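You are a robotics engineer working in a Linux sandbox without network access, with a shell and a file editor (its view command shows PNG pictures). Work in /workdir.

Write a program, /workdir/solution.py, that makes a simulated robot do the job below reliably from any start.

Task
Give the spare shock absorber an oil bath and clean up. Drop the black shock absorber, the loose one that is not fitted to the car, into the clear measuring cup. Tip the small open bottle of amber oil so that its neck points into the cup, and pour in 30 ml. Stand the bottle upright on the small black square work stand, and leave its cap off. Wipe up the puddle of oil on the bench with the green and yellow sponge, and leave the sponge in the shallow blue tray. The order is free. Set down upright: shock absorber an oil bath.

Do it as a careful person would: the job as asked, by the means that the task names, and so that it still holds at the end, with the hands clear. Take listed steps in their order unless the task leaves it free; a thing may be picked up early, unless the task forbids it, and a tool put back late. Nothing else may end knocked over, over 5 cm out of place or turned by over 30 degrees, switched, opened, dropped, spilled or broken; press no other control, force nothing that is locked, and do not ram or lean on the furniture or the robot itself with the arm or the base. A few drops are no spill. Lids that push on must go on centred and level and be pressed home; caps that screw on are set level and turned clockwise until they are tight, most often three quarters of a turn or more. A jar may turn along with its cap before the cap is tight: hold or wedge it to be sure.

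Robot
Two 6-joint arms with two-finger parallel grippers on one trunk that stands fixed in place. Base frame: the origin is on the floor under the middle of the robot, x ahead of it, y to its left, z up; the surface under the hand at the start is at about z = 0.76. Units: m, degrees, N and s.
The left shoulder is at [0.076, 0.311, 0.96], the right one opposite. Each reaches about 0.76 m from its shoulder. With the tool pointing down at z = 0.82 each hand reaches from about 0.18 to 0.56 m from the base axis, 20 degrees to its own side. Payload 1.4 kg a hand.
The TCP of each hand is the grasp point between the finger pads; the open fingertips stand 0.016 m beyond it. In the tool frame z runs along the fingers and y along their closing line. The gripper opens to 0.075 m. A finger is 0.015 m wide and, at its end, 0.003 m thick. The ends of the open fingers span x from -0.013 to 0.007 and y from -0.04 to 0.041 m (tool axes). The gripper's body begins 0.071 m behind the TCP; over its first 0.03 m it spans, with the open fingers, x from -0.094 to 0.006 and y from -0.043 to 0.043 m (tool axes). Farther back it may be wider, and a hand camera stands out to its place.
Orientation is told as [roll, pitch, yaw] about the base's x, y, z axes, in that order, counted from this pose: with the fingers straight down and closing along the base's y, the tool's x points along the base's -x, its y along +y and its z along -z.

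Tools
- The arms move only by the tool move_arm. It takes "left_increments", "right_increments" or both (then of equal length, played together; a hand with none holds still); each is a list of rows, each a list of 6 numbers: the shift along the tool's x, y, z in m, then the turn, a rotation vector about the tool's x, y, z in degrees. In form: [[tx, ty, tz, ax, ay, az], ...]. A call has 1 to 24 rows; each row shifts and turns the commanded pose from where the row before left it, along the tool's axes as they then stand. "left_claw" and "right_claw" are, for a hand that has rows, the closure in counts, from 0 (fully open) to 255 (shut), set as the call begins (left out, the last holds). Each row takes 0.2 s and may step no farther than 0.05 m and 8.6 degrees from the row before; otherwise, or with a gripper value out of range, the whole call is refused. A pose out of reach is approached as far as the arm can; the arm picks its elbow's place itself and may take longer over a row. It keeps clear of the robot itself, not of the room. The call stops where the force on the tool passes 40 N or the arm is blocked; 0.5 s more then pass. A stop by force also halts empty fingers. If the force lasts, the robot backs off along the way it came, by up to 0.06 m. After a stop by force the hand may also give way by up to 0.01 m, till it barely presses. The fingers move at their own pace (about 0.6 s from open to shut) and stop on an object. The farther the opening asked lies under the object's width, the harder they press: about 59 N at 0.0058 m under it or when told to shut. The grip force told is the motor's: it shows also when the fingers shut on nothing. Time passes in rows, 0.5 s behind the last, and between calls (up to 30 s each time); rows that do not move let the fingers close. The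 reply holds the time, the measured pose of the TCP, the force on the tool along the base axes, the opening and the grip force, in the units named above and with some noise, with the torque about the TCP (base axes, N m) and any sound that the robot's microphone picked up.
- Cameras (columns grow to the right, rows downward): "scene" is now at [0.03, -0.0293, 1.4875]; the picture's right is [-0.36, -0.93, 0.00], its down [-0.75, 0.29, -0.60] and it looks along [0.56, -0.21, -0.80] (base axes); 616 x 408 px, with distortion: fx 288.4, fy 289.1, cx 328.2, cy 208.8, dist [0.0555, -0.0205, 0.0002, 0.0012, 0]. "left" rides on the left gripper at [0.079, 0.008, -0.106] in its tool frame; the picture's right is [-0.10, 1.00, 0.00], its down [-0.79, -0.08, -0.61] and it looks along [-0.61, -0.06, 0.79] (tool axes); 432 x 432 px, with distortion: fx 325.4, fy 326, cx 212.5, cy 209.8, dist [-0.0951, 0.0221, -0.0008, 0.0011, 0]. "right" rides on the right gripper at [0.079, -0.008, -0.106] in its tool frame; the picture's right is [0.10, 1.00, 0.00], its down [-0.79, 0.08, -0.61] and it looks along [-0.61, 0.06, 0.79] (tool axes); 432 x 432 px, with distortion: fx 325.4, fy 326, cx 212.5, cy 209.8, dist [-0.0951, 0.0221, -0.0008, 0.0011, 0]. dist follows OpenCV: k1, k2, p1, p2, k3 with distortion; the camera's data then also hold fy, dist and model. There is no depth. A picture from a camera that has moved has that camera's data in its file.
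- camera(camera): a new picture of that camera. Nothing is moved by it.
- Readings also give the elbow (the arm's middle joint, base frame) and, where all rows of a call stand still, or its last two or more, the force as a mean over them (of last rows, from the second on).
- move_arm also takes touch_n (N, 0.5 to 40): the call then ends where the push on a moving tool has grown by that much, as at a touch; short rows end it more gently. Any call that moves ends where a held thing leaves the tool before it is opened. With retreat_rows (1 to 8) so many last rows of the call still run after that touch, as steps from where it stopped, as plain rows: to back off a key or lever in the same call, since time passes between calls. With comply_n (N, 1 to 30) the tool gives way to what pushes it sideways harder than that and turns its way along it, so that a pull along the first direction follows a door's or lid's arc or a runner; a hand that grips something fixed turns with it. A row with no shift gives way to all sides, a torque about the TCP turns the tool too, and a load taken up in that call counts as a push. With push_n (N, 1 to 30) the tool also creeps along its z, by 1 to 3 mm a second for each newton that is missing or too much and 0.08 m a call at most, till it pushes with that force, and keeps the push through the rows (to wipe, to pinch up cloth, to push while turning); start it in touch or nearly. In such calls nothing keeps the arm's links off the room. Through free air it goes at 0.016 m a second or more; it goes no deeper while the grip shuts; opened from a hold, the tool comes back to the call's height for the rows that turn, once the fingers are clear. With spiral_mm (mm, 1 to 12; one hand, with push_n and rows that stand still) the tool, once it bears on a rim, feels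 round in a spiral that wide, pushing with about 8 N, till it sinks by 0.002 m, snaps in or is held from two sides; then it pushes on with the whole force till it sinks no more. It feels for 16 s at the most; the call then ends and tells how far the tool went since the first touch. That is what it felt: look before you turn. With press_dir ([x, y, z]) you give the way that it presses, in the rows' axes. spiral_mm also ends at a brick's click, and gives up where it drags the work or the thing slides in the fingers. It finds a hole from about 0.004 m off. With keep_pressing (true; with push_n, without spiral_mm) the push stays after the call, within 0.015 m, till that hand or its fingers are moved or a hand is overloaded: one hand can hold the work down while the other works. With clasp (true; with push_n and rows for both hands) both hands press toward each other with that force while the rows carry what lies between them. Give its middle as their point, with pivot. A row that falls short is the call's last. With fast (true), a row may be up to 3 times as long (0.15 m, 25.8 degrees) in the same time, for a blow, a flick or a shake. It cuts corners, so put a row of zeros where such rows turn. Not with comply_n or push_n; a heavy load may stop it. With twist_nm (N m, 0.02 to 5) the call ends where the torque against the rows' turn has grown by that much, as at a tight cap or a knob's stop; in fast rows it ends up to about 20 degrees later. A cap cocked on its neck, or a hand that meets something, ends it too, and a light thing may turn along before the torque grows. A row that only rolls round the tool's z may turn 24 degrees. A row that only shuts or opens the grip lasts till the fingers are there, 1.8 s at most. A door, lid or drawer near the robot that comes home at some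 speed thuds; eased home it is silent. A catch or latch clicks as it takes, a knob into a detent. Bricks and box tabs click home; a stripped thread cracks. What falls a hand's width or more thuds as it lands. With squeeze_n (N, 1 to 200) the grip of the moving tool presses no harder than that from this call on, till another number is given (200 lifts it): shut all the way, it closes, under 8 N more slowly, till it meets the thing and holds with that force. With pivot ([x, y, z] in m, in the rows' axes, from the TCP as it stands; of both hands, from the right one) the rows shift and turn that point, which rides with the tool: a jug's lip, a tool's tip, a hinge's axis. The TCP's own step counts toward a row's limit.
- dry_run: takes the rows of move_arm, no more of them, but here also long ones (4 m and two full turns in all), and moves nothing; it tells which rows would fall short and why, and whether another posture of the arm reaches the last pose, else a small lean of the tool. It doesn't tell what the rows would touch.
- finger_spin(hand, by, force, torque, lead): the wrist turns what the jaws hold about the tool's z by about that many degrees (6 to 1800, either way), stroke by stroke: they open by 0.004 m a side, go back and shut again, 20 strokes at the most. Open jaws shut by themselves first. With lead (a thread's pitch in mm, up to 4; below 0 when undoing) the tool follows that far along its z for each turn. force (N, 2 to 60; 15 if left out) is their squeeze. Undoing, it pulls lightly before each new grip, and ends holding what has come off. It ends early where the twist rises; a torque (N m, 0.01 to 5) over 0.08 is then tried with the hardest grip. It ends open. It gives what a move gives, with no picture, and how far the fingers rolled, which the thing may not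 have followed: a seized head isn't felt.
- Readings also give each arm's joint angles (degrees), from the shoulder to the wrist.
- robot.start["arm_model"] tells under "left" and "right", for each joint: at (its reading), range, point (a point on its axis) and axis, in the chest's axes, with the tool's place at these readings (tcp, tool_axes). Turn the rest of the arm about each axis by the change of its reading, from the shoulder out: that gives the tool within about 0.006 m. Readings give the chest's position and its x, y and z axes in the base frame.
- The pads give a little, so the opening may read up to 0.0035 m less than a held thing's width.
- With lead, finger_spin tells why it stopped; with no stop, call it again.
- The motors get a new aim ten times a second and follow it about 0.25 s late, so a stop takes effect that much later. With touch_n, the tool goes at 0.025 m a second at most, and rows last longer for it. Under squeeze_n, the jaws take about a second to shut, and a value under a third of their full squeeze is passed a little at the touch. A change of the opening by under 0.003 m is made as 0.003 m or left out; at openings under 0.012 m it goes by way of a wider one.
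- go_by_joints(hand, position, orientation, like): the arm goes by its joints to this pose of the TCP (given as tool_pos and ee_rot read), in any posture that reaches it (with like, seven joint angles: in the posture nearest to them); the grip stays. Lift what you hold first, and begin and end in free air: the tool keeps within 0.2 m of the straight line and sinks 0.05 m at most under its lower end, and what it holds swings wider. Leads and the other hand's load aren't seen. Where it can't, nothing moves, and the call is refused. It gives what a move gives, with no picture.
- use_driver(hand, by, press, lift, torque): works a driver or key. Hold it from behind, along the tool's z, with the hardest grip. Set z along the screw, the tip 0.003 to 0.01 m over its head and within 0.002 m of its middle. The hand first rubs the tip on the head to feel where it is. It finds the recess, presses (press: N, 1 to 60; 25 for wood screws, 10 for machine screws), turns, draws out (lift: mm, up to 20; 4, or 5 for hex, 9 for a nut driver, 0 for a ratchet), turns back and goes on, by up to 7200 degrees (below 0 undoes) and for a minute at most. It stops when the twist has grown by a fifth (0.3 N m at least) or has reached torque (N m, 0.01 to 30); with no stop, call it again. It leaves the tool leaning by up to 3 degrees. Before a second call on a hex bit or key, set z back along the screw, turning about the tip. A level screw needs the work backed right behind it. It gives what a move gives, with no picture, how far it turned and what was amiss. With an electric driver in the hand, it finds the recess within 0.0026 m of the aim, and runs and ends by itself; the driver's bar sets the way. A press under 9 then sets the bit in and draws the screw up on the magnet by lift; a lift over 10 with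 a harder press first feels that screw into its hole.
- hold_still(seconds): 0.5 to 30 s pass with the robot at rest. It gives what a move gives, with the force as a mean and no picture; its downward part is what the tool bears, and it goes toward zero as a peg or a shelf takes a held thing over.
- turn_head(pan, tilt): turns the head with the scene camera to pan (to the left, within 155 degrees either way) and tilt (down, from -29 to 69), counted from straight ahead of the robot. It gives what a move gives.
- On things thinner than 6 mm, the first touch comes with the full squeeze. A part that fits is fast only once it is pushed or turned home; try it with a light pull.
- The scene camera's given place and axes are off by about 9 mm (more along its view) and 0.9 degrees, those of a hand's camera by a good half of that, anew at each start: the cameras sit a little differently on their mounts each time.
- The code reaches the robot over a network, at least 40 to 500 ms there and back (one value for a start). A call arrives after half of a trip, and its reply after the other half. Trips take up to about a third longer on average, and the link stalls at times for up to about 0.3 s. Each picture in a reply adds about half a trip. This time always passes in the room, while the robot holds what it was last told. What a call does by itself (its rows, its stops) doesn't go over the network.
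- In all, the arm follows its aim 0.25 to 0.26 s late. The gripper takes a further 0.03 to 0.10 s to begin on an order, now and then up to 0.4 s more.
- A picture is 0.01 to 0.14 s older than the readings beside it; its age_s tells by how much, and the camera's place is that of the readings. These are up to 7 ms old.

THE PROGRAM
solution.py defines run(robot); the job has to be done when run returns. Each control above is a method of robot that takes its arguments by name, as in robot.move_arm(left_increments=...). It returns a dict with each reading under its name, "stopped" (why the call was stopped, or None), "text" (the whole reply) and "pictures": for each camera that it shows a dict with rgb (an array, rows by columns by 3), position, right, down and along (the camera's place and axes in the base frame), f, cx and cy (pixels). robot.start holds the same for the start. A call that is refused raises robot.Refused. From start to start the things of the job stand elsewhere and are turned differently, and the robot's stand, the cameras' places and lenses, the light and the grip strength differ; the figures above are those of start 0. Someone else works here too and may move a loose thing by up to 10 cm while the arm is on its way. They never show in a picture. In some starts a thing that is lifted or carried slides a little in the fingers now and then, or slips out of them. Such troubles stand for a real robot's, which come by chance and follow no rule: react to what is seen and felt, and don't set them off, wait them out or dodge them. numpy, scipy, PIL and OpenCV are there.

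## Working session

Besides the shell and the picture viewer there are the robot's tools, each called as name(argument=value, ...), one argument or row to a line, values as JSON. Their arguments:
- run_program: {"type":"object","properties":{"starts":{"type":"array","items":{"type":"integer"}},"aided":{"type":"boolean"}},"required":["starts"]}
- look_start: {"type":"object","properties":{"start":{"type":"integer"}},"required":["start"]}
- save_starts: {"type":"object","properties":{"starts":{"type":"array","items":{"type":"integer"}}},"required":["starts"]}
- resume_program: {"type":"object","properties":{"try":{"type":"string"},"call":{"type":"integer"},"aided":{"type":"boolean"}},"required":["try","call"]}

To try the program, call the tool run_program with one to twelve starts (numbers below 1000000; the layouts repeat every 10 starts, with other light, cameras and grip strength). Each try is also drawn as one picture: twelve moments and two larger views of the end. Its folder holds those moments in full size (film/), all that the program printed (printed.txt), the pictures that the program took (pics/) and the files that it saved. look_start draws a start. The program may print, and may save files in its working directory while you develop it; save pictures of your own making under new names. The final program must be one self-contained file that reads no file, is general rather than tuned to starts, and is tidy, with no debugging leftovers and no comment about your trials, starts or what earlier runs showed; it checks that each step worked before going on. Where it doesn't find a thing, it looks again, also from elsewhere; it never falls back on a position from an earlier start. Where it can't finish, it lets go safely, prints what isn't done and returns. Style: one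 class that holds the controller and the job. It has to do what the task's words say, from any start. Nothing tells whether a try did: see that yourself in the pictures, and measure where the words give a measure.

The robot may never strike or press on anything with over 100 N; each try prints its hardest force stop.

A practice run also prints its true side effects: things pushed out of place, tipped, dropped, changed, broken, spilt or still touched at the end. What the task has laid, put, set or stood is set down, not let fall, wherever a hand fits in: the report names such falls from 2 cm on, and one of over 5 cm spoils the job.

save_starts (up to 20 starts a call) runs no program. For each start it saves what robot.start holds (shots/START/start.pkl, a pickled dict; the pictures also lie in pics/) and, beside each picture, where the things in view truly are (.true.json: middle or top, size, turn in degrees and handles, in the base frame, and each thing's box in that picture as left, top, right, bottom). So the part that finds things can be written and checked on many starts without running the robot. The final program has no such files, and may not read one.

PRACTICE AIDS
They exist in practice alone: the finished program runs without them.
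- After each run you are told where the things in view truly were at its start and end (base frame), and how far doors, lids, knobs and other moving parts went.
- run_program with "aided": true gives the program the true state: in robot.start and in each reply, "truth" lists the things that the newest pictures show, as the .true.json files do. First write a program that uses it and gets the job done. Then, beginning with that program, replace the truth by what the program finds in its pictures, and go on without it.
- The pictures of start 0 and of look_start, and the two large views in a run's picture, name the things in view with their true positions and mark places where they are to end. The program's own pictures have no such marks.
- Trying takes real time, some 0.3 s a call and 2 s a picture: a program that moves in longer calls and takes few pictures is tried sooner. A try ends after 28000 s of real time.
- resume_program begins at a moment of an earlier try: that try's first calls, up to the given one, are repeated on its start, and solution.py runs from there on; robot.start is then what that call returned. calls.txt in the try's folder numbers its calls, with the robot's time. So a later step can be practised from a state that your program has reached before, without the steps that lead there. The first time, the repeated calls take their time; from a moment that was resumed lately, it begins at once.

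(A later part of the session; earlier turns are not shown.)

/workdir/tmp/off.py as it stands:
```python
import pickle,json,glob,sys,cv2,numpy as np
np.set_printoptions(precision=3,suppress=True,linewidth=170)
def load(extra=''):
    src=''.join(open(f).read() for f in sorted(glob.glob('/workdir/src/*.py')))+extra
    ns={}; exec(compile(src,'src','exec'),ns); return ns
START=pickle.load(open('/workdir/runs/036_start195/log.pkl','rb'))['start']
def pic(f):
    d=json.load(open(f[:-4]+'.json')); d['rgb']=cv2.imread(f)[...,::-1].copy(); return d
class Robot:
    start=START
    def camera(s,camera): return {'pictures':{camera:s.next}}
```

```bash
cd /workdir && cat src/50_job.py
```

```text
    # ---------------------------------------------------------------- looking

    def insist(self, name, seen):
        """A thing has to be seen in its place, unless the head camera has twice found it there since."""
        if not seen:
            self.misses[name] += 1
            if self.misses[name] < 3:
                raise RuntimeError(f"the {name} is not where it was expected")

    def look(self, camera, needed=None):
        """Take a picture with a hand's camera and fit all that it shows; a needed thing has to be there.

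        The held shock is left out: its tilt hardly shows in that view and is better known from the grasp.
        """
        shot, load = self.shoot(camera), self.load(camera)
        if not load:
            self.see(shot, camera, stray=0)
        elif load != "shock":
            self.jostle(load, 0.1)
            self.see(shot, load, stray=0.01)
        if needed:
            self.insist(needed, self.see(shot, needed, leeway=0.02) or self.see(shot, needed, 0.005, 0.3, leeway=0))
        for name in self.standing([needed, *self.support, *self.support.values()]):
            if self.steepness(shot, name) > 25:
                self.see(shot, name, 0.005, least=0.65, leeway=0)
        return shot

    def on_bench(self, shot, material):
        """A map of how much the bench looks like a material; it is blank where a thing hides the bench."""
        self.hide(shot, None, self.anchor)
        return self.sample(self.masked(shot, material), self.pixels(shot, None, BENCH_MAP))

    def find_puddle(self, shot):
        """Note the largest patch of oil that lies on bare bench."""
        oil, bare = self.on_bench(shot, "oil"), self.on_bench(shot, "bench")
        near = self.puddle is None or length(BENCH_MAP - self.puddle.mean(0)) < 0.08
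        labels, count = ndimage.label(ndimage.binary_opening((oil > 0.5) & near, np.ones((3, 3))))
        for patch in sorted((labels == label + 1 for label in range(count)), key=np.sum, reverse=True):
            around = np.abs(ndimage.distance_transform_edt(~patch) - 5) < 2
            self.note("patch", patch.sum(), BENCH_MAP[patch].mean(0), (bare[around] < 0.5).mean())
            if (bare[around] < 0.5).mean() < 0.25:
                self.puddle = BENCH_MAP[patch]
                return

    def check_wipe(self, shot):
        """Streaks that a wipe has left become the puddle to be wiped next."""
        oil = np.maximum(self.on_bench(shot, "oil"), self.on_bench(shot, "streak"))
        spots = BENCH_MAP[(oil > 0.5) & ndimage.minimum_filter(np.isfinite(oil), 5)]
        streaks = spots[cdist(spots, self.puddle).min(1) < 0.012]
        self.note("streaks", len(streaks))
        if len(streaks) > 3:
            self.puddle = streaks
            self.done.discard("wipe")

    def find(self, shot, name, within):
        """Tell whether a picture from above shows a thing: where it was, or else somewhere on the bench."""
        support = self.support.get(name)
        if support in ("stand", "tray") and self.aside(support, self.spot(name)[None])[0] > 0:
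            self.set_free(name)
        plain = name in self.anchor and support != "cup"
        return plain and self.see(shot, name, 0.01, least=0.55, leeway=0.01) or self.search(shot, name, within)

    def survey(self):
        """Clear the head camera's view and find all that is still needed, from elsewhere if need be."""
        for side in ("right", "left"):
            self.park(side)
        wanted = {name for step in STEPS if step not in self.done for name in STEPS[step][0]}
        missing = [name for name in SHAPES if name in wanted and name not in self.holder]
        for camera, aim, within in (("scene", (0, 55), .14), ("scene", (15, 48), .25), ("scene", (-15, 60), 1),
                                    ("left", (.52, .15), 1), ("right", (.52, -.10), 1)):
            if camera == "scene":
                self.reading = self.robot.turn_head(pan=aim[0], tilt=aim[1])
            elif self.load(camera):
                continue
            else:
                self.travel(camera, self.viewpoint(camera, np.r_[aim, BENCH], 0.22))
            shot = self.shoot(camera)
            missing = [name for name in missing if not self.find(shot, name, within)]
            if "wipe" not in self.done:
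                self.find_puddle(shot)
            elif self.support.get("sponge") != "tray":
                self.check_wipe(shot)
            if camera in SIDES:
                self.park(camera)
            if not missing and self.puddle is not None:
                return
        self.misses.update(dict.fromkeys(missing, 0))

    def calibrate(self):
        """Look at the things from several sides with each hand, which shows up the arms' errors."""
        for side, names in (("left", ("cup", "stand", "bottle")), ("right", ("tray", "sponge"))):
            middle = np.mean([self.spot(name) for name in names], 0)
            for swing in (35, -35):
                self.travel(side, self.viewpoint(side, middle, 0.2, swing))
                self.look(side)
            if side == "left":
                self.hover_over("cup")
                self.look(side)
                self.park(side)
        self.find_puddle(self.shots["scene"])

    def hover_over(self, name, swing=0.0):
        side = ARM.get(name, "left")
        self.travel(side, self.viewpoint(side, self.spot(name) + Z * FOOTPRINTS[name][3] / 2, 0.13, swing))

    # ---------------------------------------------------------------- handling

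    def set_free(self, name):
        """Believe that a thing which has left the fingers rests on what lies below it."""
        pose, below, height = self.pose(name), None, BENCH
        for support, top in (("stand", STAND_TOP), ("tray", TRAY_FLOOR)):
            if support in self.anchor and (np.abs(place(np.linalg.inv(self.pose(support)) @ pose)[:2])
                                           < FOOTPRINTS[support][:2]).all():
                below, height = support, BENCH + top
        self.assume(name, shift(np.r_[place(pose)[:2], height]) @ about(Z, heading(pose[:3, 0])), below, 0.2)

    def fetch(self, name):
        """Take a thing unless it is held already, looking at it anew on the way there.

        The fingertips may meet the bench beside the thin shock, so they come down on it slowly.
        """
        side = ARM[name]
        if self.load(side) == name:
            return
        self.put_back(side)
        if name == "bottle":
            self.hover_over(name)
            self.look(side, name)
        wide, asked, squeeze = GRIPS[name][2:]
        way = {"bottle": self.plan_bottle, "shock": self.plan_shock, "sponge": self.plan_sponge}[name]()
        self.travel(side, self.pose(name) @ way[0])
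        for stage in way[1:]:
            self.look(side, name)
            if self.opening(side) > wide + 0.005:
                self.grip(side, wide)
            self.move(side, self.pose(name) @ stage, 0.15 if name == "shock" else 0.3)
        self.settle(side, self.pose(name) @ way[-1])
        self.note("grasping", name)
        self.jostle(name, 0.15)
        self.grip(side, asked, squeeze)
        if not self.holds(side, name):
            raise RuntimeError(f"the fingers missed the {name}")
        tool, pose = self.tool(side), self.pose(name)
        pose = pose @ about(Z, heading(tool[:3, 1]) - heading(pose[:3, 1]))
        pose = pose @ along(Y, place(np.linalg.inv(pose) @ tool @ along(Z, 0.015))[1])
        self.assume(name, pose, side, 0.15)
        self.origin[name] = pose
        self.move(side, self.eased(side, along(Z, 0.04) @ tool), 0.3)
        self.look(side)

    def release(self, side, opening=OPEN):
        self.note("releasing", self.load(side))
        self.set_free(self.load(side))
        self.grip(side, opening)

    def set_down(self, side, goal, support=None):
        """Lower what the hand holds until it stands at the tool's goal, let go and back off.

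        A support has to be felt first: it keeps the tool from sinking past the goal.
        """
        self.move(side, along(Z, 0.010) @ goal, 0.25)
        self.settle(side, along(Z, 0.010) @ goal)
        self.move(side, along(Z, -0.003) @ goal, 0.12)
        if support:
            self.insist(support, place(self.tool(side))[2] > place(goal)[2] - 0.004)
        self.release(side)
        self.move(side, self.eased(side, goal @ along(Z, -0.06)), 0.4)

    def put_back(self, side):
        """Return what a hand holds, if anything, to the place it was taken from.

        If it has turned in the fingers so that this is out of reach, it is put down close by.
        """
        name = self.load(side)
        if name:
            if self.slack(side, self.origin[name] @ self.grasp_of(name)) < 0:
                self.find_rest(name, self.grasp_of(name))
            self.travel(side, self.eased(side, along(Z, 0.03) @ self.origin[name] @ self.grasp_of(name)))
            self.look(side)
            self.set_down(side, self.origin[name] @ self.grasp_of(name))

    def carry(self, name, target, options, height):
        """Bring a thing above its target, looking at that on the way; returns the cheapest option."""
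        side = ARM[name]
        self.fetch(name)
        poses, cost = options(self.grasp_of(name))
        goal = poses[self.cheapest(cost, f"reach the {target}")].reshape(-1, 4, 4)[0]
        self.travel(side, self.vantage(side, target, goal))
        self.look(side, target)
        poses, cost = options(self.grasp_of(name))
        choice = self.cheapest(cost, f"reach the {target}")
        hover = along(Z, height) @ poses[choice].reshape(-1, 4, 4)[0]
        self.travel(side, hover)
        self.settle(side, hover, 0.003)
        self.insist(target, self.glimpse(self.look(side), target, name))
        return options(self.grasp_of(name))[0][choice]

    # ---------------------------------------------------------------- the job

    def wipe(self):
        if self.puddle is None:
            raise RuntimeError("the puddle has not been found")
        self.fetch("sponge")
        stroke = self.plan_stroke(self.puddle)
        self.travel("right", along(Z, 0.02) @ stroke[0])
        pressed = along(Z, -0.004) @ stroke
        self.follow("right", np.r_[along(Z, [0.006]) @ stroke[0], pressed[1:]], 0.25)
        self.move("right", pressed[1], 0.3)
        self.move("right", pressed[-1], 0.3)
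        self.rise("right", 0.04)
        self.look("right")

    def look_at_tray(self):
        """Tell how the sponge lies in the tray: how far off its middle, how much turned, how high its upper end."""
        self.jostle("tray", 0.2)
        self.jostle("sponge", 0.5)
        shot = self.shoot("right")
        if not self.see(shot, "sponge"):
            raise RuntimeError("the sponge is not to be seen at the tray")
        self.insist("tray", self.see(shot, "tray", stray=0.005, least=0.35) or self.glimpse(shot, "tray", "sponge"))
        lying = np.linalg.inv(self.pose("tray")) @ self.pose("sponge")
        self.note("lying", place(lying), np.degrees(lying[1:3, 0]))
        return np.abs(place(lying)), np.degrees(np.arcsin(abs(lying[1, 0]))), lying[2, 3] + 0.045 * abs(lying[2, 0])

    def stow_sponge(self):
        for pose in self.carry("sponge", "tray", self.tray_options, 0.0)[1:]:
            self.move("right", pose, 0.2)
        self.release("right")
        self.rise("right", 0.025)
        self.move("right", self.eased("right", self.tool("right") @ along(Z, -0.08)), 0.4)
        offset, turned, _ = self.look_at_tray()
        if self.support.get("sponge") != "tray" or offset[0] > 0.015 or offset[1] > 0.007 or turned > 8:
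            raise RuntimeError("the sponge lies askew on the tray")

    def seat_sponge(self):
        """The sponge is a tight fit, so that one end stays on the rim until it is pressed in."""
        if self.support.get("sponge") != "tray":
            raise RuntimeError("the sponge is not at the tray")
        self.hover_over("sponge")
        self.look_at_tray()
        touching, sunk = self.plan_press()
        self.grip("right", PRESS_OPENING)
        self.travel("right", touching)
        self.press("right", sunk, 11)
        self.hover_over("sponge")
        self.grip("right", OPEN)
        self.assume("sponge", self.pose("tray") @ along(Z, TRAY_FLOOR), "tray")
        if self.look_at_tray()[2] > 0.65 * TRAY_RIM:
            raise RuntimeError("the sponge still rests on the rim")

    def pour(self):
        self.fetch("bottle")
        azimuth, spin, watch = self.plan_pour()
        self.travel("left", self.pouring(azimuth, spin, np.array(READY))[0])
        self.travel("right", watch)
        self.look("right", "cup")
        self.gauge()
        try:
            self.follow("left", self.pouring(azimuth, spin, np.linspace(READY, FIRST - 5, 8))[0], 0.4)
            self.dose((azimuth, spin))
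        finally:
            if self.load("left"):
                self.follow("left", self.pouring(azimuth, spin, np.linspace(self.tilt(), READY, 12))[0], 0.5)
        self.park("right")

    def stand_bottle(self):
        self.set_down("left", self.carry("bottle", "stand", self.stand_options, 0.025), "stand")
        self.look("left", "bottle")
        if self.support.get("bottle") != "stand":
            raise RuntimeError("the bottle is beside the work stand")

    def fetch_shock(self):
        """Where the shock cannot be taken with slanted fingers, it is first laid down where it can."""
        self.fetch("shock")
        lean = np.degrees(np.arcsin(self.grasp_of("shock")[0, 2]))
        if lean > SLANT + 11 and self.find_rest("shock", about(Z, [0.0, 180.0]) @ self.pinch(SLANT)):
            self.put_back("left")
            self.fetch("shock")

    def stand_shock(self):
        """Its ends are round, so the shock is stood close to the cup's wall and leans on that."""
        entry, goal = self.carry("shock", "cup", self.bath_options, 0.043)
        believed = self.spot("cup")
        self.move("left", entry, 0.2)
        shot = self.shoot("left")
        self.insist("cup", self.see(shot, "cup", 0.005, 0.45, leeway=0.01) or self.glimpse(shot, "cup", "shock"))
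        goal = shift(self.spot("cup") - believed) @ goal
        self.settle("left", along(Z, 0.020) @ goal)
        self.move("left", along(Z, -0.001) @ goal, 0.12)
        self.release("left", self.opening("left") + 0.008)
        self.assume("shock", self.pose("cup"), "cup", 0)
        self.move("left", along(Z, 0.043) @ goal, 0.2)
        self.grip("left", OPEN)

    def bathe_shock(self):
        if self.support.get("shock") != "cup":
            self.fetch_shock()
            self.stand_shock()
        for swing in (0, 40, -40):
            self.hover_over("cup", swing)
            shot = self.look("left")
            if not self.see(shot, "cup", 0.005, 0.3, leeway=0.01):
                continue
            inside = np.zeros(shot["gripper"].shape, np.uint8)
            self.fill(inside, self.pixels(shot, "cup", rings([(CUP_FLOOR, CUP_BORE), (0.04, CUP_BORE)])))
            self.note("bathed", self.material(shot, "black")[inside > 0].mean())
            if self.material(shot, "black")[inside > 0].mean() > 0.03:
                return
        raise RuntimeError("the shock absorber is not to be seen in the cup")

    def regroup(self):
        """Open the empty hands, take the arms out of the way and look at the bench again."""
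        for side in SIDES:
            if not self.load(side) and self.opening(side) < OPEN - 0.003:
                self.grip(side, OPEN)
            if not self.load(side) and place(self.tool(side))[2] < 0.92:
                self.rise(side, 0.06)
        self.survey()

    def attempt(self, action, *arguments):
        try:
            action(*arguments)
            return True
        except Exception as trouble:
            print(f"{action.__name__}: {trouble}")
            return False

    def run(self):
        """Work through the steps and try again where one fails.

        After every other failure the hands put back what they hold and the other half of the job goes first.
        """
        self.attempt(self.regroup)
        if not self.attempt(self.calibrate):
            self.attempt(self.regroup)
        tries = {step: count for step, (_, count, _) in STEPS.items()}
        order = list(STEPS)
        while step := next((step for step in order if step not in self.done and tries[step]), None):
            tries[step] -= 1
            if self.attempt(getattr(self, step)):
                self.done.add(step)
            elif tries[step] % 2 == 0:
                order = order[3:] + order[:3]
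                for side in SIDES:
                    self.attempt(self.put_back, side)
            if step not in self.done or "bottle" not in self.holder:
                self.attempt(self.regroup)
        for side in SIDES:
            self.attempt(self.put_back, side)
            self.attempt(self.park, side)
        print(f"The cup was last measured at {self.poured:.1f} ml of oil.")
        for step, (_, _, amiss) in STEPS.items():
            if step not in self.done:
                print(f"Not done: {amiss}.")
```

```bash
cd /workdir && cat src/00_head.py src/40_plan.py
```

```text
"""Oil bath for a shock absorber: pour the oil, stand the bottle away, put the shock in, wipe up.

Poses are 4x4 matrices in the base frame, lengths are metres and angles degrees. One Kalman filter
holds the errors of the arms and cameras together with the poses of the things; it is fed by
fitting the things' outlines to edges in the pictures.
"""
import re

import cv2
import numpy as np
from scipy import ndimage
from scipy.spatial.distance import cdist
from scipy.spatial.transform import Rotation

X, Y, Z = np.eye(3)
BENCH = 0.76
OPEN = 0.075
SIDES = ("left", "right")


def turn(vector):
    """Pose(s) turned by a rotation vector."""
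    vector = np.asarray(vector, float)
    pose = np.tile(np.eye(4), vector.shape[:-1] + (1, 1))
    matrices = Rotation.from_rotvec(vector.reshape(-1, 3), degrees=True).as_matrix()
    pose[..., :3, :3] = matrices.reshape(vector.shape + (3,))
    return pose


def about(axis, angle):
    return turn(np.multiply.outer(angle, axis))


def shift(vector):
    vector = np.asarray(vector, float)
    pose = np.tile(np.eye(4), vector.shape[:-1] + (1, 1))
    pose[..., :3, 3] = vector
    return pose


def along(axis, length):
    return shift(np.multiply.outer(length, axis))


def nudge(six):
    """Pose(s) from a shift and a rotation vector."""
    return shift(six[..., :3]) @ turn(six[..., 3:])


def place(pose):
    return pose[..., :3, 3]


def rotvec(pose):
    return Rotation.from_matrix(pose[..., :3, :3]).as_rotvec(degrees=True)


def heading(vector):
    return np.degrees(np.arctan2(vector[..., 1], vector[..., 0]))


def length(vector):
    return np.linalg.norm(vector, axis=-1)


def apply(pose, points):
    return points @ np.swapaxes(pose[..., :3, :3], -1, -2) + pose[..., None, :3, 3]


def hand(yaw, lean=0.0, side=0.0):
    """Tool attitude: fingers down, tipped forward by lean and sideways by side, facing yaw."""
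    return about(Z, yaw) @ about(X, side) @ about(Y, 180.0 - np.asarray(lean))


def grid(*axes):
    """Every combination of the given values, one flat array for each argument."""
    return [a.ravel().astype(float) for a in np.meshgrid(*axes, indexing="ij")]


def rings(profile, count=32):
    """Points of a body of revolution about z, from (height, radius) pairs."""
    angle = np.linspace(0, 2 * np.pi, count, endpoint=False)
    return np.array([(r * np.cos(a), r * np.sin(a), z) for z, r in profile for a in angle])


def pillow(wide, profile):
    """Points of the sponge between the fingers, where its ends bulge, from (height, inset) pairs."""
    across = np.sin(np.radians(np.linspace(-90, 90, 15)))
    return np.array([(end * (.048 - .003 * v ** 2 - .008 * v ** 18 - inset), v * (wide / 2 - inset), z)
                     for z, inset in profile for end in (-1, 1) for v in across])


def slab(long, wide, corner, profile):
    """Points of a box with rounded corners, from (height, inset) pairs."""
    angle = np.radians(np.linspace(0, 90, 5))
    return np.array([(i * (long / 2 - corner + (corner - inset) * np.cos(a)),
                      j * (wide / 2 - corner + (corner - inset) * np.sin(a)), z)
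                     for z, inset in profile for i in (-1, 1) for j in (-1, 1) for a in angle])


    # ---------------------------------------------------------------- planning

    def balls(self, opening, name=None):
        """The gripper and what it holds, as balls (x, y, z, radius) in the tool frame."""
        finger = FINGER_BALLS + (0, opening / 2, 0, 0)
        balls = np.r_[finger, finger * (1, -1, 1, 1), BODY_BALLS]
        if name:
            points = apply(np.linalg.inv(self.grasp_of(name)), CLOUDS[name][::1 if name == "bottle" else 4])
            balls = np.r_[balls, np.c_[points, np.zeros(len(points))]]
        return balls

    def bulk(self, side, q):
        """A whole arm at these joint angles, as the centres and radii of balls."""
        joints = self.skeleton(side, q)
        limbs = [joints[..., :-1, :] + share * np.diff(joints, axis=-2) for share in (0.25, 0.5, 0.75, 1)]
        balls = self.balls(self.opening(side), self.load(side))
        balls = balls[(balls[:, 3] > 0.01) | (np.arange(len(balls)) % len(FINGER_BALLS) == 0)]
        return (np.concatenate(limbs + [apply(self.forward(side, q), balls[:, :3])], -2),
                np.r_[np.full(12, LIMB_RADIUS), balls[:, 3]])

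    @staticmethod
    def spacing(first, second):
        """The least gap between each of some sets of balls and each of some others."""
        (mine, my_radii), (theirs, their_radii) = first, second
        gaps = cdist(mine.reshape(-1, 3), theirs.reshape(-1, 3))
        gaps = gaps.reshape(len(mine), -1, len(my_radii), theirs[..., 0].size)
        gaps = (gaps - my_radii[:, None]).min((1, 2)).reshape(len(mine), len(theirs), -1, len(their_radii))
        return (gaps - their_radii).min((2, 3))

    def standing(self, skip):
        return [name for name in self.anchor if name not in skip and name not in self.holder]

    def aside(self, name, points):
        """How far points lie beside a thing's footprint."""
        long, wide, rounding, _ = FOOTPRINTS[name]
        local = apply(np.linalg.inv(self.pose(name)), points)
        return length(np.maximum(np.abs(local[..., :2]) - (long, wide), 0)) - rounding

    def room(self, poses, balls, skip=(), beside=0.008, slope=3, hollow=None):
        """How far the balls could sink at each pose before they came near a thing on the bench."""
        centres, radii = apply(poses, balls[:, :3]), balls[:, 3]
        above = TRUNK_TOP - 3 * np.maximum(centres[..., 0] - radii - TRUNK_FRONT, 0)
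        for name in self.standing(skip):
            aside = np.abs(self.aside(name, centres)) if name == hollow else self.aside(name, centres)
            top = self.spot(name)[2] + FOOTPRINTS[name][3]
            above = np.maximum(above, top - slope * np.maximum(aside - radii - beside, 0))
        return (centres[..., 2] - radii - above).min(-1)

    def strain(self, side, poses, balls=None, skip=(), tight=False):
        """The cost of poses for being near the joints' limits or near other things; tight ones may pass very near."""
        slack = self.slack(side, poses)
        cost = 10 * ramp(slack, 15, 0) ** 2 + NEVER * (slack < 0)
        if balls is not None:
            room = self.room(poses, balls, skip)
            least = self.room(poses, balls, skip, 0.004, 30) if tight else room
            cost = cost + 15 * ramp(room, 0.035, 0) ** 2 + 100 * ramp(room, 0, -0.05) + NEVER * (least < 0)
        return cost

    @staticmethod
    def cheapest(cost, purpose):
        if not np.min(cost) < NEVER:
            raise RuntimeError(f"there is no free way to {purpose}")
        return np.unravel_index(np.argmin(cost), np.shape(cost))

    def spot(self, name):
        return place(self.pose(name))

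    def viewpoint(self, side, target, distance, swing=0.0):
        """A pose that points the fingers at a target from a distance, as steeply as reach allows."""
        yaw, lean = grid(np.arange(-20, 21, 10), np.arange(5, 60, 5))
        poses = (shift(target) @ hand(heading(target - self.shoulder[side]) + swing + yaw, lean)
                 @ along(Z, -distance))
        cost = self.strain(side, poses, self.balls(OPEN, self.load(side))) + 0.1 * lean + 0.1 * np.abs(yaw)
        return poses[self.cheapest(cost, "look at the bench")]

    def vantage(self, side, name, goal):
        """A pose near a goal from which the hand's camera sees a thing past what the hand holds."""
        shot, load = self.shots[side], self.load(side)
        self.hide(shot, None, [load])
        x, y, z, yaw, back = grid(np.arange(-.12, .05, .04), np.arange(-.12, .13, .04), [.05, .08],
                                  np.arange(-40, 41, 20), [0, 15, 30] + [40] * (load != "bottle"))
        poses = shift(np.c_[x, y, z] + place(goal)) @ about(Z, yaw) @ shift(-place(goal)) @ goal @ about(Y, back)
        pixels = self.lens(shot, apply(np.linalg.inv(poses @ self.mount[side]) @ self.pose(name), CLOUDS[name]))
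        hidden = self.sample(shot["hidden"].astype(np.float32), pixels, 1).mean(-1)
        cost = (self.strain(side, poses, self.balls(self.opening(side), load)) + 50 * length(np.c_[x, y, z])
                + 20 * hidden + 80 * hidden ** 2 + 0.1 * back + 0.08 * np.abs(yaw))
        return poses[self.cheapest(cost, f"look at the {name}")]

    def plan_bottle(self):
        """Tool poses in the bottle's frame: two to look from, then the grasp."""
        bottle = self.pose("bottle")
        yaw, lean, rise = grid(np.arange(-100, 61, 5), [60, 63], [0.03, 0.055])
        grasps = along(Z, 0.055 + 0.001 * (lean - 60)) @ hand(0, lean)
        backs = [shift(share * (np.outer(rise, Z) - 0.065 * X)) for share in (1, 0.45, 0)]
        ways = about(Z, yaw)[:, None] @ np.stack([back @ grasps for back in backs], 1)
        ways = np.linalg.inv(bottle) @ shift(place(bottle)) @ ways
        cost = (self.strain("left", bottle @ ways, self.balls(OPEN), ["bottle"]).max(1)
                + self.stand_options(grasps[:, None])[1].min(1) + (lean - 60) + 60 * rise
                + 0.03 * np.abs(yaw - heading(place(bottle) - self.shoulder["left"])))
        return ways[self.cheapest(cost, "take the bottle")]

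    def stand_options(self, grasp):
        """Tool poses that stand the held bottle on the work stand, and their costs.

        At the end of the arm's reach it is set a little short of the middle, or on the near edge of its foot.
        """
        stand = self.spot("stand")
        yaw, short, tip = grid(np.arange(-50, 51, 10), [0, 0.007, 0.014], [0, 3, 6])
        facing = about(Z, heading(stand - self.shoulder["left"]))
        poses = (shift(stand + Z * STAND_TOP) @ facing @ along(X, -short) @ about(Z, yaw)
                 @ along(X, -0.021) @ about(Y, -tip) @ along(X, 0.021) @ grasp)
        cost = sum(self.strain("left", pose, self.balls(OPEN), ["stand", "bottle"])
                   for pose in (poses, along(Z, 0.03) @ poses, poses @ along(Z, -0.06)))
        return poses, cost + 0.03 * np.abs(yaw) + 300 * short + 2 * tip

    def pouring(self, azimuth, spin, tilts):
        """Tool poses that tip the held bottle toward an azimuth, its mouth low over the cup."""
        poses = (shift(self.spot("cup") + Z * CUP_HEIGHT) @ about(Z, azimuth) @ along(X, -0.008)
                 @ about(Y, tilts) @ about(Z, -spin) @ along(Z, -MOUTH) @ self.grasp_of("bottle"))
        balls = self.balls(self.opening("left"), "bottle")
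        lowest = (apply(poses, balls[:, :3])[..., 2] - balls[:, 3]).min(-1) - BENCH
        lift = np.maximum(0.010 + 0.008 * ramp(tilts, 95, 75) - self.room(poses, balls),
                          0.03 + 0.05 * ramp(tilts, 60, READY) - lowest)
        return along(Z, lift) @ poses, lift

    def plan_pour(self):
        """Which way to tip the bottle, and from where the right hand's camera watches the cup."""
        cup = self.spot("cup")
        azimuth, spin = grid(np.arange(-180, 180, 15), np.arange(-60, 61, 15))
        poses, lift = self.pouring(azimuth[:, None], spin[:, None], np.array([READY, 55, 70, 85, 100, DEEPEST]))
        carried = self.upright(poses[:, 0]) @ np.linalg.inv(self.grasp_of("bottle"))
        pour_cost = self.strain("left", poses).max(1) + 400 * lift[:, 2:].mean(1) + 20 * length(carried[:, :2, 2])
        pours = np.argsort(pour_cost)[:20]
        pourer, radii = self.bulk("left", self.inverse("left", poses[pours]))

        bearing, distance, slope = grid(np.arange(10, 141, 10), np.arange(.26, .47, .04), [16, 22, 28])
        sights = shift(cup + Z * 0.02) @ about(Z, bearing) @ about(Y, slope)
        watches = (shift(place(sights @ along(X, -distance))) @ hand(bearing, 68 - slope)
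                   @ shift(-place(self.mount["right"])))
        rays = np.stack(grid(np.arange(-.16, .07, .02), [-.02, 0, .02], [0], [.004]), -1)
        backdrop = np.stack(grid(np.arange(.03, .17, .02), [-.035, 0, .035], [0]), -1)
        behind = apply(shift(cup) @ about(Z, bearing), backdrop)
        overview = self.shots["scene"]
        tinted = self.sample(self.material(overview, "bath"), self.pixels(overview, None, behind), 0).mean(-1)
        watch_cost = (self.strain("right", watches, self.balls(OPEN)) + 30 * distance + 0.25 * slope + 25 * tinted
                      + 8 * ramp(self.room(sights, rays[rays[:, 0] > 0], ["cup", "shock"]), 0, -.02)
                      + 30 * ramp(self.room(sights, rays[rays[:, 0] < 0], ["cup"]), .02, 0))
        views = np.argsort(watch_cost)[:90]

        ways = np.linspace(self.joints("right"), self.inverse("right", watches[views]), 12, axis=1)
        apart = np.minimum(self.spacing((pourer[:, :1], radii), self.bulk("right", ways[:, 6:])),
                           self.spacing((pourer, radii), self.bulk("right", ways[:, -1:])))
        sight = self.spacing((pourer[:, 2:], radii), (apply(sights[views], rays[1::3, :3]), np.zeros(1)))
        cost = (pour_cost[pours, None] + watch_cost[views] + 30 * ramp(sight, .03, .01)
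                + 25 * ramp(apart, .11, .05) + NEVER * (apart < .05))
        i, j = self.cheapest(cost, "pour")
        self.note("pour plan", azimuth[pours[i]], spin[pours[i]], lift[pours[i]], bearing[views[j]], distance[views[j]], slope[views[j]], apart[i, j], sight[i, j], cost[i, j])
        return azimuth[pours[i]], spin[pours[i]], watches[views[j]]

    def from_above(self, name, grasps, cost):
        """The cheapest of these grasps, either way round, after two poses to look from on the way there."""
        side, pose = ARM[name], self.pose(name)
        grasps, cost = np.r_[grasps, about(Z, 180.0) @ grasps], np.r_[cost, cost]
        ways = self.eased(side, pose @ grasps[:, None] @ along(Z, [-0.11, -0.05, 0]))
        ways[:, 2] = pose @ grasps
        skip = [name, self.support.get(name)]
        cost = cost + self.strain(side, ways, self.balls(GRIPS[name][2]), skip, tight=True).max(1)
        return np.linalg.inv(pose) @ ways[self.cheapest(cost, f"take the {name}")]

    @staticmethod
    def pinch(lean, side=0.0, skew=0.0):
        """The tool's pose in the frame of the lying shock when the fingertips take it near its far end."""
        lowest = 0.006 * np.abs(np.sin(np.radians(lean))) + 0.012 * np.abs(np.sin(np.radians(side)))
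        return along(Z, 0.002 + lowest) @ along(X, 0.016) @ hand(skew, lean, side) @ along(Z, -0.016)

    def plan_shock(self):
        """The shock is taken with the fingers slanted back, so that tipping the hand forward hangs it upright.

        Where room is short the fingers come down askew, and turn it as they shut.
        """
        lean, side, skew = grid(np.arange(SLANT, 36, 5), np.arange(-20, 21, 10), np.arange(-30, 31, 15))
        cost = np.where(lean > SLANT + 5, 6 + 0.1 * np.abs(lean), 0.3 * (lean - SLANT))
        return self.from_above("shock", self.pinch(lean, side, skew), cost + 0.4 * np.abs(side) + 0.7 * np.abs(skew))

    def find_rest(self, name, retakes):
        """Pick a spot of bare bench for a held thing, near where it was taken from; tells whether there is one.

        The hand has to be able to lay it there, and to take it again by one of the given grasps.
        """
        side, radius = ARM[name], np.hypot(*FOOTPRINTS[name][:2]) + FOOTPRINTS[name][2]
        apart = length(BENCH_MAP - place(self.origin[name]))
        bare = (self.on_bench(self.shots["scene"], "bench") > 0.5) | (apart < 0.045)
        free = (ndimage.distance_transform_edt(np.pad(bare, 1))[1:-1, 1:-1] * 0.003 > radius + 0.02) & (apart < 0.15)
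        spots = BENCH_MAP[::6, ::6][free[::6, ::6]]
        if not len(spots):
            return False
        rests = (shift(spots)[:, None] @ about(Z, np.arange(-180, 180, 15))).reshape(-1, 4, 4)
        laying, taking = (self.strain(side, rests @ pose, self.balls(OPEN), [name])
                          + self.strain(side, rests @ pose @ along(Z, -0.06))
                          for pose in (self.grasp_of(name), retakes.reshape(-1, 1, 4, 4)))
        gap = np.min([self.aside(other, place(rests)) for other in self.standing([])], 0) - radius
        moved = np.linalg.inv(self.origin[name]) @ rests
        cost = (laying + taking.min(0) + 20 * ramp(gap, 0.05, 0.01) + NEVER * (gap < 0.01)
                + 20 * length(place(moved)) + 0.01 * length(rotvec(moved)))
        self.note("rest", name, place(rests[cost.argmin()]), heading(rests[cost.argmin(), :3, 0]), cost.min())
        if cost.min() < NEVER:
            self.origin[name] = rests[cost.argmin()]
        return cost.min() < NEVER

    def bath_options(self, grasp):
        """Pairs of tool poses that stand the held shock in the cup, and their costs.

        Its foot goes down through the middle, well clear of the rim; then it is set near the far wall.
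        """
        azimuth, tilt, top = grid(np.arange(-120, 121, 15), [12, 16, 22, 28, 36], [0.011, 0.008, 0.005])
        foot = top - 0.0385 * np.sin(np.radians(tilt))
        poses = (shift(self.spot("cup") + Z * (CUP_FLOOR + 0.008)) @ about(Z, azimuth[:, None])
                 @ along(X, np.c_[np.minimum(foot, 0), foot]) @ about(Y, tilt[:, None] - 90)
                 @ shift([0.0225, 0, -0.008]) @ grasp)
        balls = self.balls(0.022)
        lowest = (apply(poses[:, 1], balls[:, :3])[..., 2] - balls[:, 3]).min(-1) - BENCH
        room = self.room(poses[:, 1], balls, self.standing(["cup"]), 0.0045, 12, hollow="cup")
        lift = np.maximum(np.maximum(0.003 - room, 0.022 - lowest), 0)
        poses = along(Z, lift[:, None] + (0.022, 0)) @ poses
        cost = (self.strain("left", poses, balls, ["shock", "cup"]).sum(1) + 700 * (lift + 0.011 - top) + 0.6 * tilt
                + 6 * ramp(lowest + lift, 0.035, 0.022)
                + 0.02 * np.abs(azimuth - heading(self.spot("cup") - self.shoulder["left"])))
        self.note("bath", *(a[np.argmin(cost)] for a in (azimuth, tilt, top, lift)))
        return poses, cost

    def plan_sponge(self):
        lean, side = grid(np.arange(-10, 41, 10), np.arange(-15, 16, 5))
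        grasps = along(Z, 0.016) @ hand(0, lean, side) @ along(Z, -0.014)
        target = self.spot("sponge") if self.puddle is None else self.puddle.mean(0)
        wipes = shift(target) @ about(Z, np.arange(-90, 136, 15)) @ along(Y, [[-0.04], [0.04]])
        cost = (self.tray_options(grasps[:, None, None])[1].min(1) + 0.5 * np.abs(side) + 0.15 * np.abs(lean - 15)
                + np.sort(self.strain("right", wipes @ grasps[:, None, None]).max(1))[:, 2])
        return self.from_above("sponge", grasps, cost)

    def tray_options(self, grasp):
        """Runs of tool poses that put the held sponge into the tray, and their costs.

        It hovers with one corner low, dips that corner in, slides it up to the walls and lies down.
        """
        flip, sign, roll, pitch = (a[:, None] for a in grid([0, 180], [-1, 1], [0, 5, 10, 15], [0, 5, 10]))
        poses = (self.pose("tray") @ about(Z, flip) @ along(Z, TRAY_FLOOR + np.array([.022, .004, 0, 0]))
                 @ along(X, np.array([.008, .008, -.003, -.003]) - .045)
                 @ along(Y, sign * (np.array([.005, .005, -.002, 0]) - .030))
                 @ about(Y, -np.maximum(pitch, [13, 13, 13, 0])) @ about(X, sign * np.maximum(roll, [14, 14, 4, 0]))
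                 @ along(X, .045) @ along(Y, sign * .030) @ grasp)
        cost = self.strain("right", poses[..., ::3, :, :], self.balls(OPEN), ["tray", "sponge"]).max(-1)
        return poses, cost + (0.7 * roll + pitch).ravel()

    def plan_press(self):
        """Tool poses that touch the sponge's higher end and sink into it, drawing it off the tray's rim."""
        tray, lengthwise = self.pose("tray"), self.pose("sponge")[:3, 0]
        high = np.sign(tray[:3, 0] @ lengthwise * lengthwise[2])
        yaw, lean, side = grid(np.arange(-180, 180, 15), np.arange(-30, 51, 5), np.arange(-20, 21, 5))
        tips = tray @ shift([(0.031 * high, 0, 0.052), (0.021 * high, 0, 0.024)])
        poses = tips @ hand(yaw, lean, side)[:, None] @ along(Z, -0.016)
        cost = self.strain("right", poses, self.balls(PRESS_OPENING), ["tray", "sponge"]).max(1)
        return poses[self.cheapest(cost + 0.1 * np.abs(lean) + 0.6 * np.abs(side)
                                   + 20 * np.sin(np.radians(yaw)) ** 2, "press the sponge in")]

    def plan_stroke(self, puddle):
        """Tool poses along a stroke of the held sponge that begins beside the puddle and covers most of it."""
        yaw, way, offset, before, beyond = grid(np.arange(-180, 180, 15), [-1, 1], np.arange(-.02, .03, .01),
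                                                np.arange(.025, .07, .01), np.arange(0, .05, .01))
        local = apply(about(Z, -yaw), puddle)
        middle = (local.max(1) + local.min(1)) / 2 + np.outer(offset, X)
        local = local - middle[:, None]
        missed = ((np.abs(local[..., 0]) > 0.038) | (way[:, None] * local[..., 1] > beyond[:, None] + 0.01)).mean(1)
        across = way[:, None] * np.linspace(-before, beyond, 6, axis=1)
        run = (about(Z, yaw) @ shift(middle))[:, None] @ along(Y, across)
        gap = np.min([self.aside(name, apply(run, SOLE)).min((1, 2)) for name in self.standing([])], 0)
        poses = run @ self.grasp_of("sponge")
        roll = self.inverse("right", poses[:, 3])[:, 5]
        cost = (self.strain("right", poses, self.balls(self.opening("right"))).max(1) + 0.01 * np.abs(roll)
                + 15 * ramp(gap, .035, .015) ** 2 + 150 * missed + NEVER * ((missed > 0.3) | (gap < 0.015))
                + 250 * (0.065 - before) + 100 * (0.04 - beyond) + 150 * np.abs(offset))
        self.note("stroke", *(a[np.argmin(cost)] for a in (yaw, way, offset, before, beyond, missed, gap, cost)))
        return poses[self.cheapest(cost, "wipe")]
```

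```bash
cd /workdir && cat src/45_dose.py; cat tmp/pt.py; ls runs/053_start242/pics | grep png | sed -n 18,40p; grep -l "slipped" runs/*/printed.txt | xargs grep -H "slipped"
```

```text
    # ---------------------------------------------------------------- dosing

    def oil_in_cup(self, shot):
        """Millilitres in the cup, from the height of the column that is both darker and yellower than the glass."""
        def column(depth, *materials):
            points = rings([(CUP_FLOOR, CUP_BORE), (CUP_FLOOR + depth, CUP_BORE + CUP_FLARE * depth)])
            return self.outline(shot, "cup", parts=[(material, points, (-1, 1)) for material in materials])[0]

        self.hide(shot, "cup", [])
        depths = np.arange(0.0005, 0.045, 0.002)
        fits = [(*self.slide(shot, column(depth, "bath", "dim"), 5), depth) for depth in depths]
        offset, _, depth = max(fits, key=lambda fit: fit[1])
        if self.slide(shot, column(depth, "bath"), 5)[1] < 0.35:
            return 0.0
        for reach in (3, 2, 2):
            material, points, pixels, normals = column(depth, "unblue")[0]
            _, edges, _, weights, _ = self.edges(shot, [(material, points, pixels + offset, normals)], reach)
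            raised = points + 0.001 * Z * (points[:, 2:] - CUP_FLOOR) / depth
            slope = np.c_[normals, ((self.pixels(shot, "cup", raised) - pixels) * normals).sum(1)]
            misses = ((edges - pixels - offset) * normals).sum(1)
            trust = np.sqrt(weights / (1 + (2 * misses / reach) ** 2))
            change = np.linalg.lstsq(slope * trust[:, None], misses * trust, rcond=1e-3)[0]
            offset, depth = offset + change[:2], max(depth + 0.001 * change[2], 0.0002)
        self.note("level", depth, offset)
        depth = max(depth - HALO, 0)
        top = CUP_BORE + CUP_FLARE * depth
        return 1e6 * np.pi * depth * (CUP_BORE ** 2 + CUP_BORE * top + top ** 2) / 3

    def tilt(self):
        return np.degrees(np.arccos(self.pose("bottle")[2, 2]))

    def tip(self, aim, *tilts):
        """Take the bottle's mouth over the cup through these tilts at a brisk, even pace."""
        rows = [self.tilt()]
        for tilt in tilts:
            rows.extend(np.linspace(rows[-1], tilt, 2 + int(abs(tilt - rows[-1]) / 7))[1:])
        self.drive("left", self.inverse("left", self.pouring(*aim, np.array(rows[1:]))[0]), rest=0)

    def gauge(self):
        """Measure the oil in the cup anew and tell how much has been added."""
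        shot = self.shoot("right")
        found = self.see(shot, "cup", stray=0.005, least=0.55)
        before, measured = self.poured, self.oil_in_cup(shot)
        self.insist("cup", found or measured)
        if measured < before - 3:
            raise RuntimeError("the cup cannot be read")
        self.poured = measured
        return measured - before

    def dose(self, aim):
        """Pour in short tips. Each ends by itself and is sized by what the one before gave.

        If the bottle seems to have turned in the fingers, or a tip seems to have given much less than
        it should, the next one errs on the shallow side.
        """
        brink, most = FIRST, 5
        self.gauge()
        for _ in range(50):
            missing = DOSE - self.poured
            if missing < 1.0:
                return
            believed = self.tilt()
            self.look("left")
            brink -= max(believed - self.tilt(), 0)
            past = np.clip(0.7 * (missing - TOP_UP) / TIP_YIELD, 0.9, most)
            dwell = int(np.clip(2 * (brink - DEEPEST + 4), 0, 12))
            peak = min(brink + past, DEEPEST)
            self.tip(aim, peak, *[peak] * (1 + dwell), min(brink, DEEPEST) - 10)
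            gained = self.gauge()
            doubtful = self.poured - gained > 2 and gained < TIP_YIELD * past / 2
            most = 2 if doubtful else 8 if gained > 0.5 else 5
            self.note("pulse", brink, peak, dwell, gained, self.poured)
            brink = peak - gained / TIP_YIELD + gained / DRAIN_YIELD + (dwell > 0 and gained < 0.5) * (brink - peak + 2)
        raise RuntimeError("no more oil comes")

"""pt.py RUN first count [cols] [size]: tile the program's pictures"""
import sys,glob,cv2,numpy as np
fs=sorted(glob.glob(f'/workdir/runs/{sys.argv[1]}/pics/*.png')); a=int(sys.argv[2]); n=int(sys.argv[3]); c=int(sys.argv[4]) if len(sys.argv)>4 else 5; S=int(sys.argv[5]) if len(sys.argv)>5 else 330
ims=[]
for f in [f for f in fs if int(f.split('/')[-1][:3])>=a][:n]:
    im=cv2.imread(f)
    if 'scene' in f: im=im[90:330,220:460]
    im=cv2.resize(im,(S,S),interpolation=cv2.INTER_AREA); cv2.putText(im,f.split('/')[-1][:-4],(4,16),0,.55,(0,0,255),2); ims.append(im)
while len(ims)%c: ims.append(0*ims[0])
cv2.imwrite('/workdir/tmp/a.png',np.vstack([np.hstack(ims[i:i+c]) for i in range(0,len(ims),c)]))
062_scene.png
064_right.png
074_right.png
079_scene.png
081_left.png
084_left.png
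086_left.png
092_left.png
099_scene.png
101_scene.png
103_scene.png
105_left.png
109_right.png
114_left.png
119_scene.png
121_scene.png
123_scene.png
125_left.png
129_right.png
132_left.png
137_scene.png
139_scene.png
141_scene.png
runs/016_start30/printed.txt:pour: the bottle slipped from the fingers
runs/016_start39/printed.txt:wipe: the sponge slipped from the fingers
runs/018_start51/printed.txt:bathe_shock: the shock slipped from the fingers
runs/019_start64/printed.txt:bathe_shock: the shock slipped from the fingers
runs/019_start65/printed.txt:bathe_shock: the shock slipped from the fingers
runs/023_start104/printed.txt:pour: the bottle slipped from the fingers
runs/026_start135/printed.txt:bathe_shock: the shock slipped from the fingers
runs/026_start73/printed.txt:pour: the bottle slipped from the fingers
runs/026_start75/printed.txt:bathe_shock: the shock slipped from the fingers
runs/028_start158/printed.txt:pour: the bottle slipped from the fingers
runs/031_start189/printed.txt:pour: the bottle slipped from the fingers
runs/031_start189/printed.txt:pour: the bottle slipped from the fingers
runs/033_start190/printed.txt:bathe_shock: the shock slipped from the fingers
runs/033_start191/printed.txt:bathe_shock: the shock slipped from the fingers
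runs/035_start196/printed.txt:bathe_shock: the shock slipped from the fingers
runs/037_start200/printed.txt:bathe_shock: the shock slipped from the fingers
runs/040_start211/printed.txt:pour: the bottle slipped from the fingers
runs/040_start217/printed.txt:bathe_shock: the shock slipped from the fingers
runs/046_start212/printed.txt:pour: the bottle slipped from the fingers
runs/047_start183/printed.txt:pour: the bottle slipped from the fingers
runs/048_start226/printed.txt:pour: the bottle slipped from the fingers
runs/050_start226/printed.txt:stand_bottle: the bottle slipped from the fingers
runs/051_start230/printed.txt:pour: the bottle slipped from the fingers
runs/051_start234/printed.txt:pour: the bottle slipped from the fingers
runs/051_start237/printed.txt:bathe_shock: the shock slipped from the fingers
runs/053_start242/printed.txt:pour: the bottle slipped from the fingers
```

```bash
cd /workdir && ls runs/053_start242/pics | grep png | head -40 | tr '\n' ' '; cat dev/hooks.py | head -80; cat tmp/seq.py; cat tmp/b3.py
```

```text
000_left.png 000_right.png 000_scene.png 006_scene.png 009_left.png 011_left.png 014_left.png 018_right.png 020_right.png 023_right.png 025_right.png 030_right.png 039_right.png 043_scene.png 045_right.png 048_right.png 057_right.png 062_scene.png 064_right.png 074_right.png 079_scene.png 081_left.png 084_left.png 086_left.png 092_left.png 099_scene.png 101_scene.png 103_scene.png 105_left.png 109_right.png 114_left.png 119_scene.png 121_scene.png 123_scene.png 125_left.png 129_right.png 132_left.png 137_scene.png 139_scene.png 141_scene.png 

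import pickle, time, traceback
np.set_printoptions(precision=4,suppress=True,linewidth=200)
NAMES={'shock':'shock absorber','cup':'measuring cup','bottle':'shock oil bottle','stand':'car work stand','sponge':'sponge','tray':'parts tray'}
def P(*a):
    with open('out.txt','a') as f: print(*a,file=f)
class Spy:
    def __init__(s,robot): s.r=robot; s.start=robot.start; s.Refused=robot.Refused; s.truth={}; s.take(robot.start); s.pics=[]
    def take(s,r):
        for t in r.get('truth',[]) or []: s.truth[t['name']]=dict(t,t=r.get('t'))
        return r
    def camera(s,camera):
        r=s.take(s.r.camera(camera=camera)); s.pics.append(dict(r['pictures'][camera],camera=camera)); return r
    def __getattr__(s,n): return lambda **k: s.take(getattr(s.r,n)(**k))
class Dev(OilBath):
    def __init__(s,robot):
        s.log=[]; s.info={}; super().__init__(Spy(robot))
    def slim(s): return {a:b for a,b in s.reading.items() if a not in('pictures','text','arm_model','truth')}
    def snap(s): return pickle.loads(pickle.dumps(dict(state=s.state,cov=s.cov.astype(np.float64),anchor=s.anchor,holder=s.holder,reading=s.slim(),posture=s.posture,white=s.white,truth=s.robot.truth,done=s.done,support=s.support,misses=s.misses,puddle=s.puddle,poured=s.poured)))
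    def err(s,name):
        t=s.robot.truth.get(NAMES.get(name))
        if not t or name not in s.anchor: return ''
        c={'shock':.008,'cup':.03,'bottle':.054,'stand':.05,'sponge':.016,'tray':.01}[name]; T=s.pose(name)
        c=.025 if name=='stand' and t.get('centre') else c; e=(place(T@along(Z,c))-(t.get('centre') or t['top']))*1000; o='e(%.0f %.0f %.0f)'%tuple(e)
        if name in('tray','shock') and name not in s.holder: o+=' y%.0f'%((heading(T[:3,0])-t['yaw']+90)%180-90)
        if name=='bottle' and name in s.holder: o+=' t%.0f/%s'%(s.tilt(),t.get('tilt'))
        return o
    def shoot(s,camera):
        sn=s.snap(); sh=super().shoot(camera); sh['i']=len(s.robot.pics)-1; s.log.append(('shoot',sh['i'],sn)); P(f"#{sh['i']} {camera} t={s.reading['t']}"); return sh
    def see(s,shot,name,stray=0.02,least=0.4,leeway=1.0):
        s.info={}; ok=super().see(shot,name,stray,least,leeway); s.log.append(('see',shot['i'],name,stray,least,ok))
        if s.info or least<.5: P('    ',name,'ok' if ok else 'NO',' '.join(f'{k}{v:.2f}' for k,v in s.info.items()),s.err(name))
        return ok
    def assume(s,name,pose,holder=None,size=1.0):
        if size!=1.0: s.log.append(('assume',name,pose,holder,size,s.slim()))
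        super().assume(name,pose,holder,size)
    def search(s,shot,name,within):
        keep=dict(s.anchor),dict(s.support),s.state.copy(),s.cov.copy(); ok=super().search(shot,name,within); t=s.robot.truth.get(NAMES[name])
        if t:
            c=t.get('centre') or t['top']
            if not ok or length(s.spot(name)[:2]-c[:2])>.045: P('  SEARCH WRONG',name,ok,c)
        return ok
    def note(s,k,*a):
        if k=='see': s.info.update(q=a[4],s=a[5])
        elif k=='unmoved': s.info['u']=a[0]
        elif k=='search': P('  search',a[0],a[1][0],next((g for g in a[1] if length(g[1]-a[1][0][1])>.03),None))
        elif k=='sent':
            s.log.append(('sent',a[0],a[1],s.slim(),s.load(a[0]),dict(s.robot.truth)))
            if s.reading['stopped']: P('  STOPPED',s.reading['stopped'][:90],s.opening(a[0]),s.reading[a[0]+'_grip_force'])
            for k,v in s.reading.items():
                if 'leant' in k or 'out of reach' in k or 'sound' in k or 'heard' in k: P('  REMARK',k,v)
        elif k in('grasping','releasing'):
            t=s.robot.truth.get(NAMES[a[0]],{}); side=ARM[a[0]]; P(' ',k,a[0],s.err(a[0]),t.get('centre'),t.get('tilt'),'tool',place(s.tool(side)),'open',s.opening(side),s.reading[side+'_contact_force'])
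        else: P(' ',k,*[np.round(x,4) if not isinstance(x,str) else x for x in a])
    def attempt(s,step,*a):
        def wrapped(*a):
            P('==',step.__name__,*a,s.reading['t'])
            try: step(*a)
            except Exception as e: P('  TROUBLE',repr(e)); raise
        wrapped.__name__=step.__name__
        return super().attempt(wrapped,*a)
def run(robot):
    job=JOB(robot)
    try: job.run()
    except Exception: P(traceback.format_exc()); print(traceback.format_exc()[-600:])
    P('end',job.reading['t'],job.offsets('left'),job.offsets('right'))
    pickle.dump(dict(start=robot.start,log=job.log,pics=job.robot.pics),open('log.pkl','wb'))
AID=True
JOB=Dev
"""python tmp/seq.py RUN t0 t1 names"""
from rp import *
L=load(sys.argv[1]); t0,t1=float(sys.argv[2]),float(sys.argv[3]); names=sys.argv[4].split(',')
j=R(Fake(L['start']))
for e in L['log']:
    if e[0]=='shoot': j.state=e[2]['state']
    if e[0]=='sent' and t0<=e[3]['t']<=t1:
        side=e[1]; r=j.reading=e[3]; T=j.tool(side); o=''
        for n in names:
            t=e[5].get(NAMES.get(n,n))
            if t: o+=f" {n} {t.get('centre')} {t.get('yaw','')} {t.get('tilt','')}"
        print(r['t'],side[0],len(e[2]),place(T),'z',np.round(T[:3,2],2),'op',r[side+'_opening'],r[side+'_grip_force'],r[side+'_contact_force'],'zmin %.3f'%place(e[2])[:,2].min(),o)
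"""b3.py: with the bottle turned in the fingers: stand reachable? origin reachable? rest found? regrasp plannable?"""
import sys; sys.path.insert(0,'/workdir/tmp')
from off import *
ns=load(); O=ns['OilBath']; globals().update({k:ns[k] for k in 'place about along Y Z X heading length shift'.split()})
class J(O):
    def note(s,k,*a):
        if k=='rest': s.rest=a
KEYS=('state','cov','anchor','holder','reading','posture','white','done','support','misses','puddle','poured')
seen=set()
for d in sorted(glob.glob('/workdir/runs/*/log.pkl'))[::-1]:
    lay=d.split('/')[-2][-1]
    if lay in seen or int(d.split('/')[-2][:3])<29: continue
    L=pickle.load(open(d,'rb')); sh=[e for e in L['log'] if e[0]=='shoot']
    k=next((k for k,e in enumerate(sh) if e[2]['holder'].get('bottle')),None)
    if k is None or not any(e[0]=='assume' and e[1]=='bottle' for e in L['log']): continue
    seen.add(lay); sc=[e for e in sh[:k] if L['pics'][e[1]]['camera']=='scene'][-1]
    org=next(e[2] for e in L['log'] if e[0]=='assume' and e[1]=='bottle' and e[3]=='left'); o=[]
    for turn in (4,8,13,20):
        R=Robot(); R.start=L['start']; j=J(R); sn=pickle.loads(pickle.dumps(sh[k][2]))
        for key in KEYS: setattr(j,key,sn.get(key,{}))
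        R.next=L['pics'][sc[1]]; j.shoot('scene'); j.origin['bottle']=org.copy()
        g=j.grasp_of('bottle'); p=place(g); g2=shift(p)@about(g[:3,1],float(turn))@shift(-p)@g
        j.anchor['bottle']=np.linalg.inv(g2); j.state[j.slot['bottle']]=0
        lean=np.degrees(np.arccos(-g2[2,2])); st=j.stand_options(g2)[1].min()<1000; sl=j.slack('left',org@g2); t='%.0f: stand %d slack %.0f'%(lean,st,sl)
        if sl<0:
            ok=j.find_rest('bottle',g2); t+=' rest %d %s c%.0f'%(ok,np.round(1000*(j.rest[1]-place(org))[:2]).astype(int),j.rest[3])
            j.assume('bottle',j.origin['bottle'],None,.2)
            try: j.plan_bottle()
            except Exception as e: t+=' NO REGRASP'
        o.append(t)
    print(d.split('/')[-2],' | '.join(o))
```

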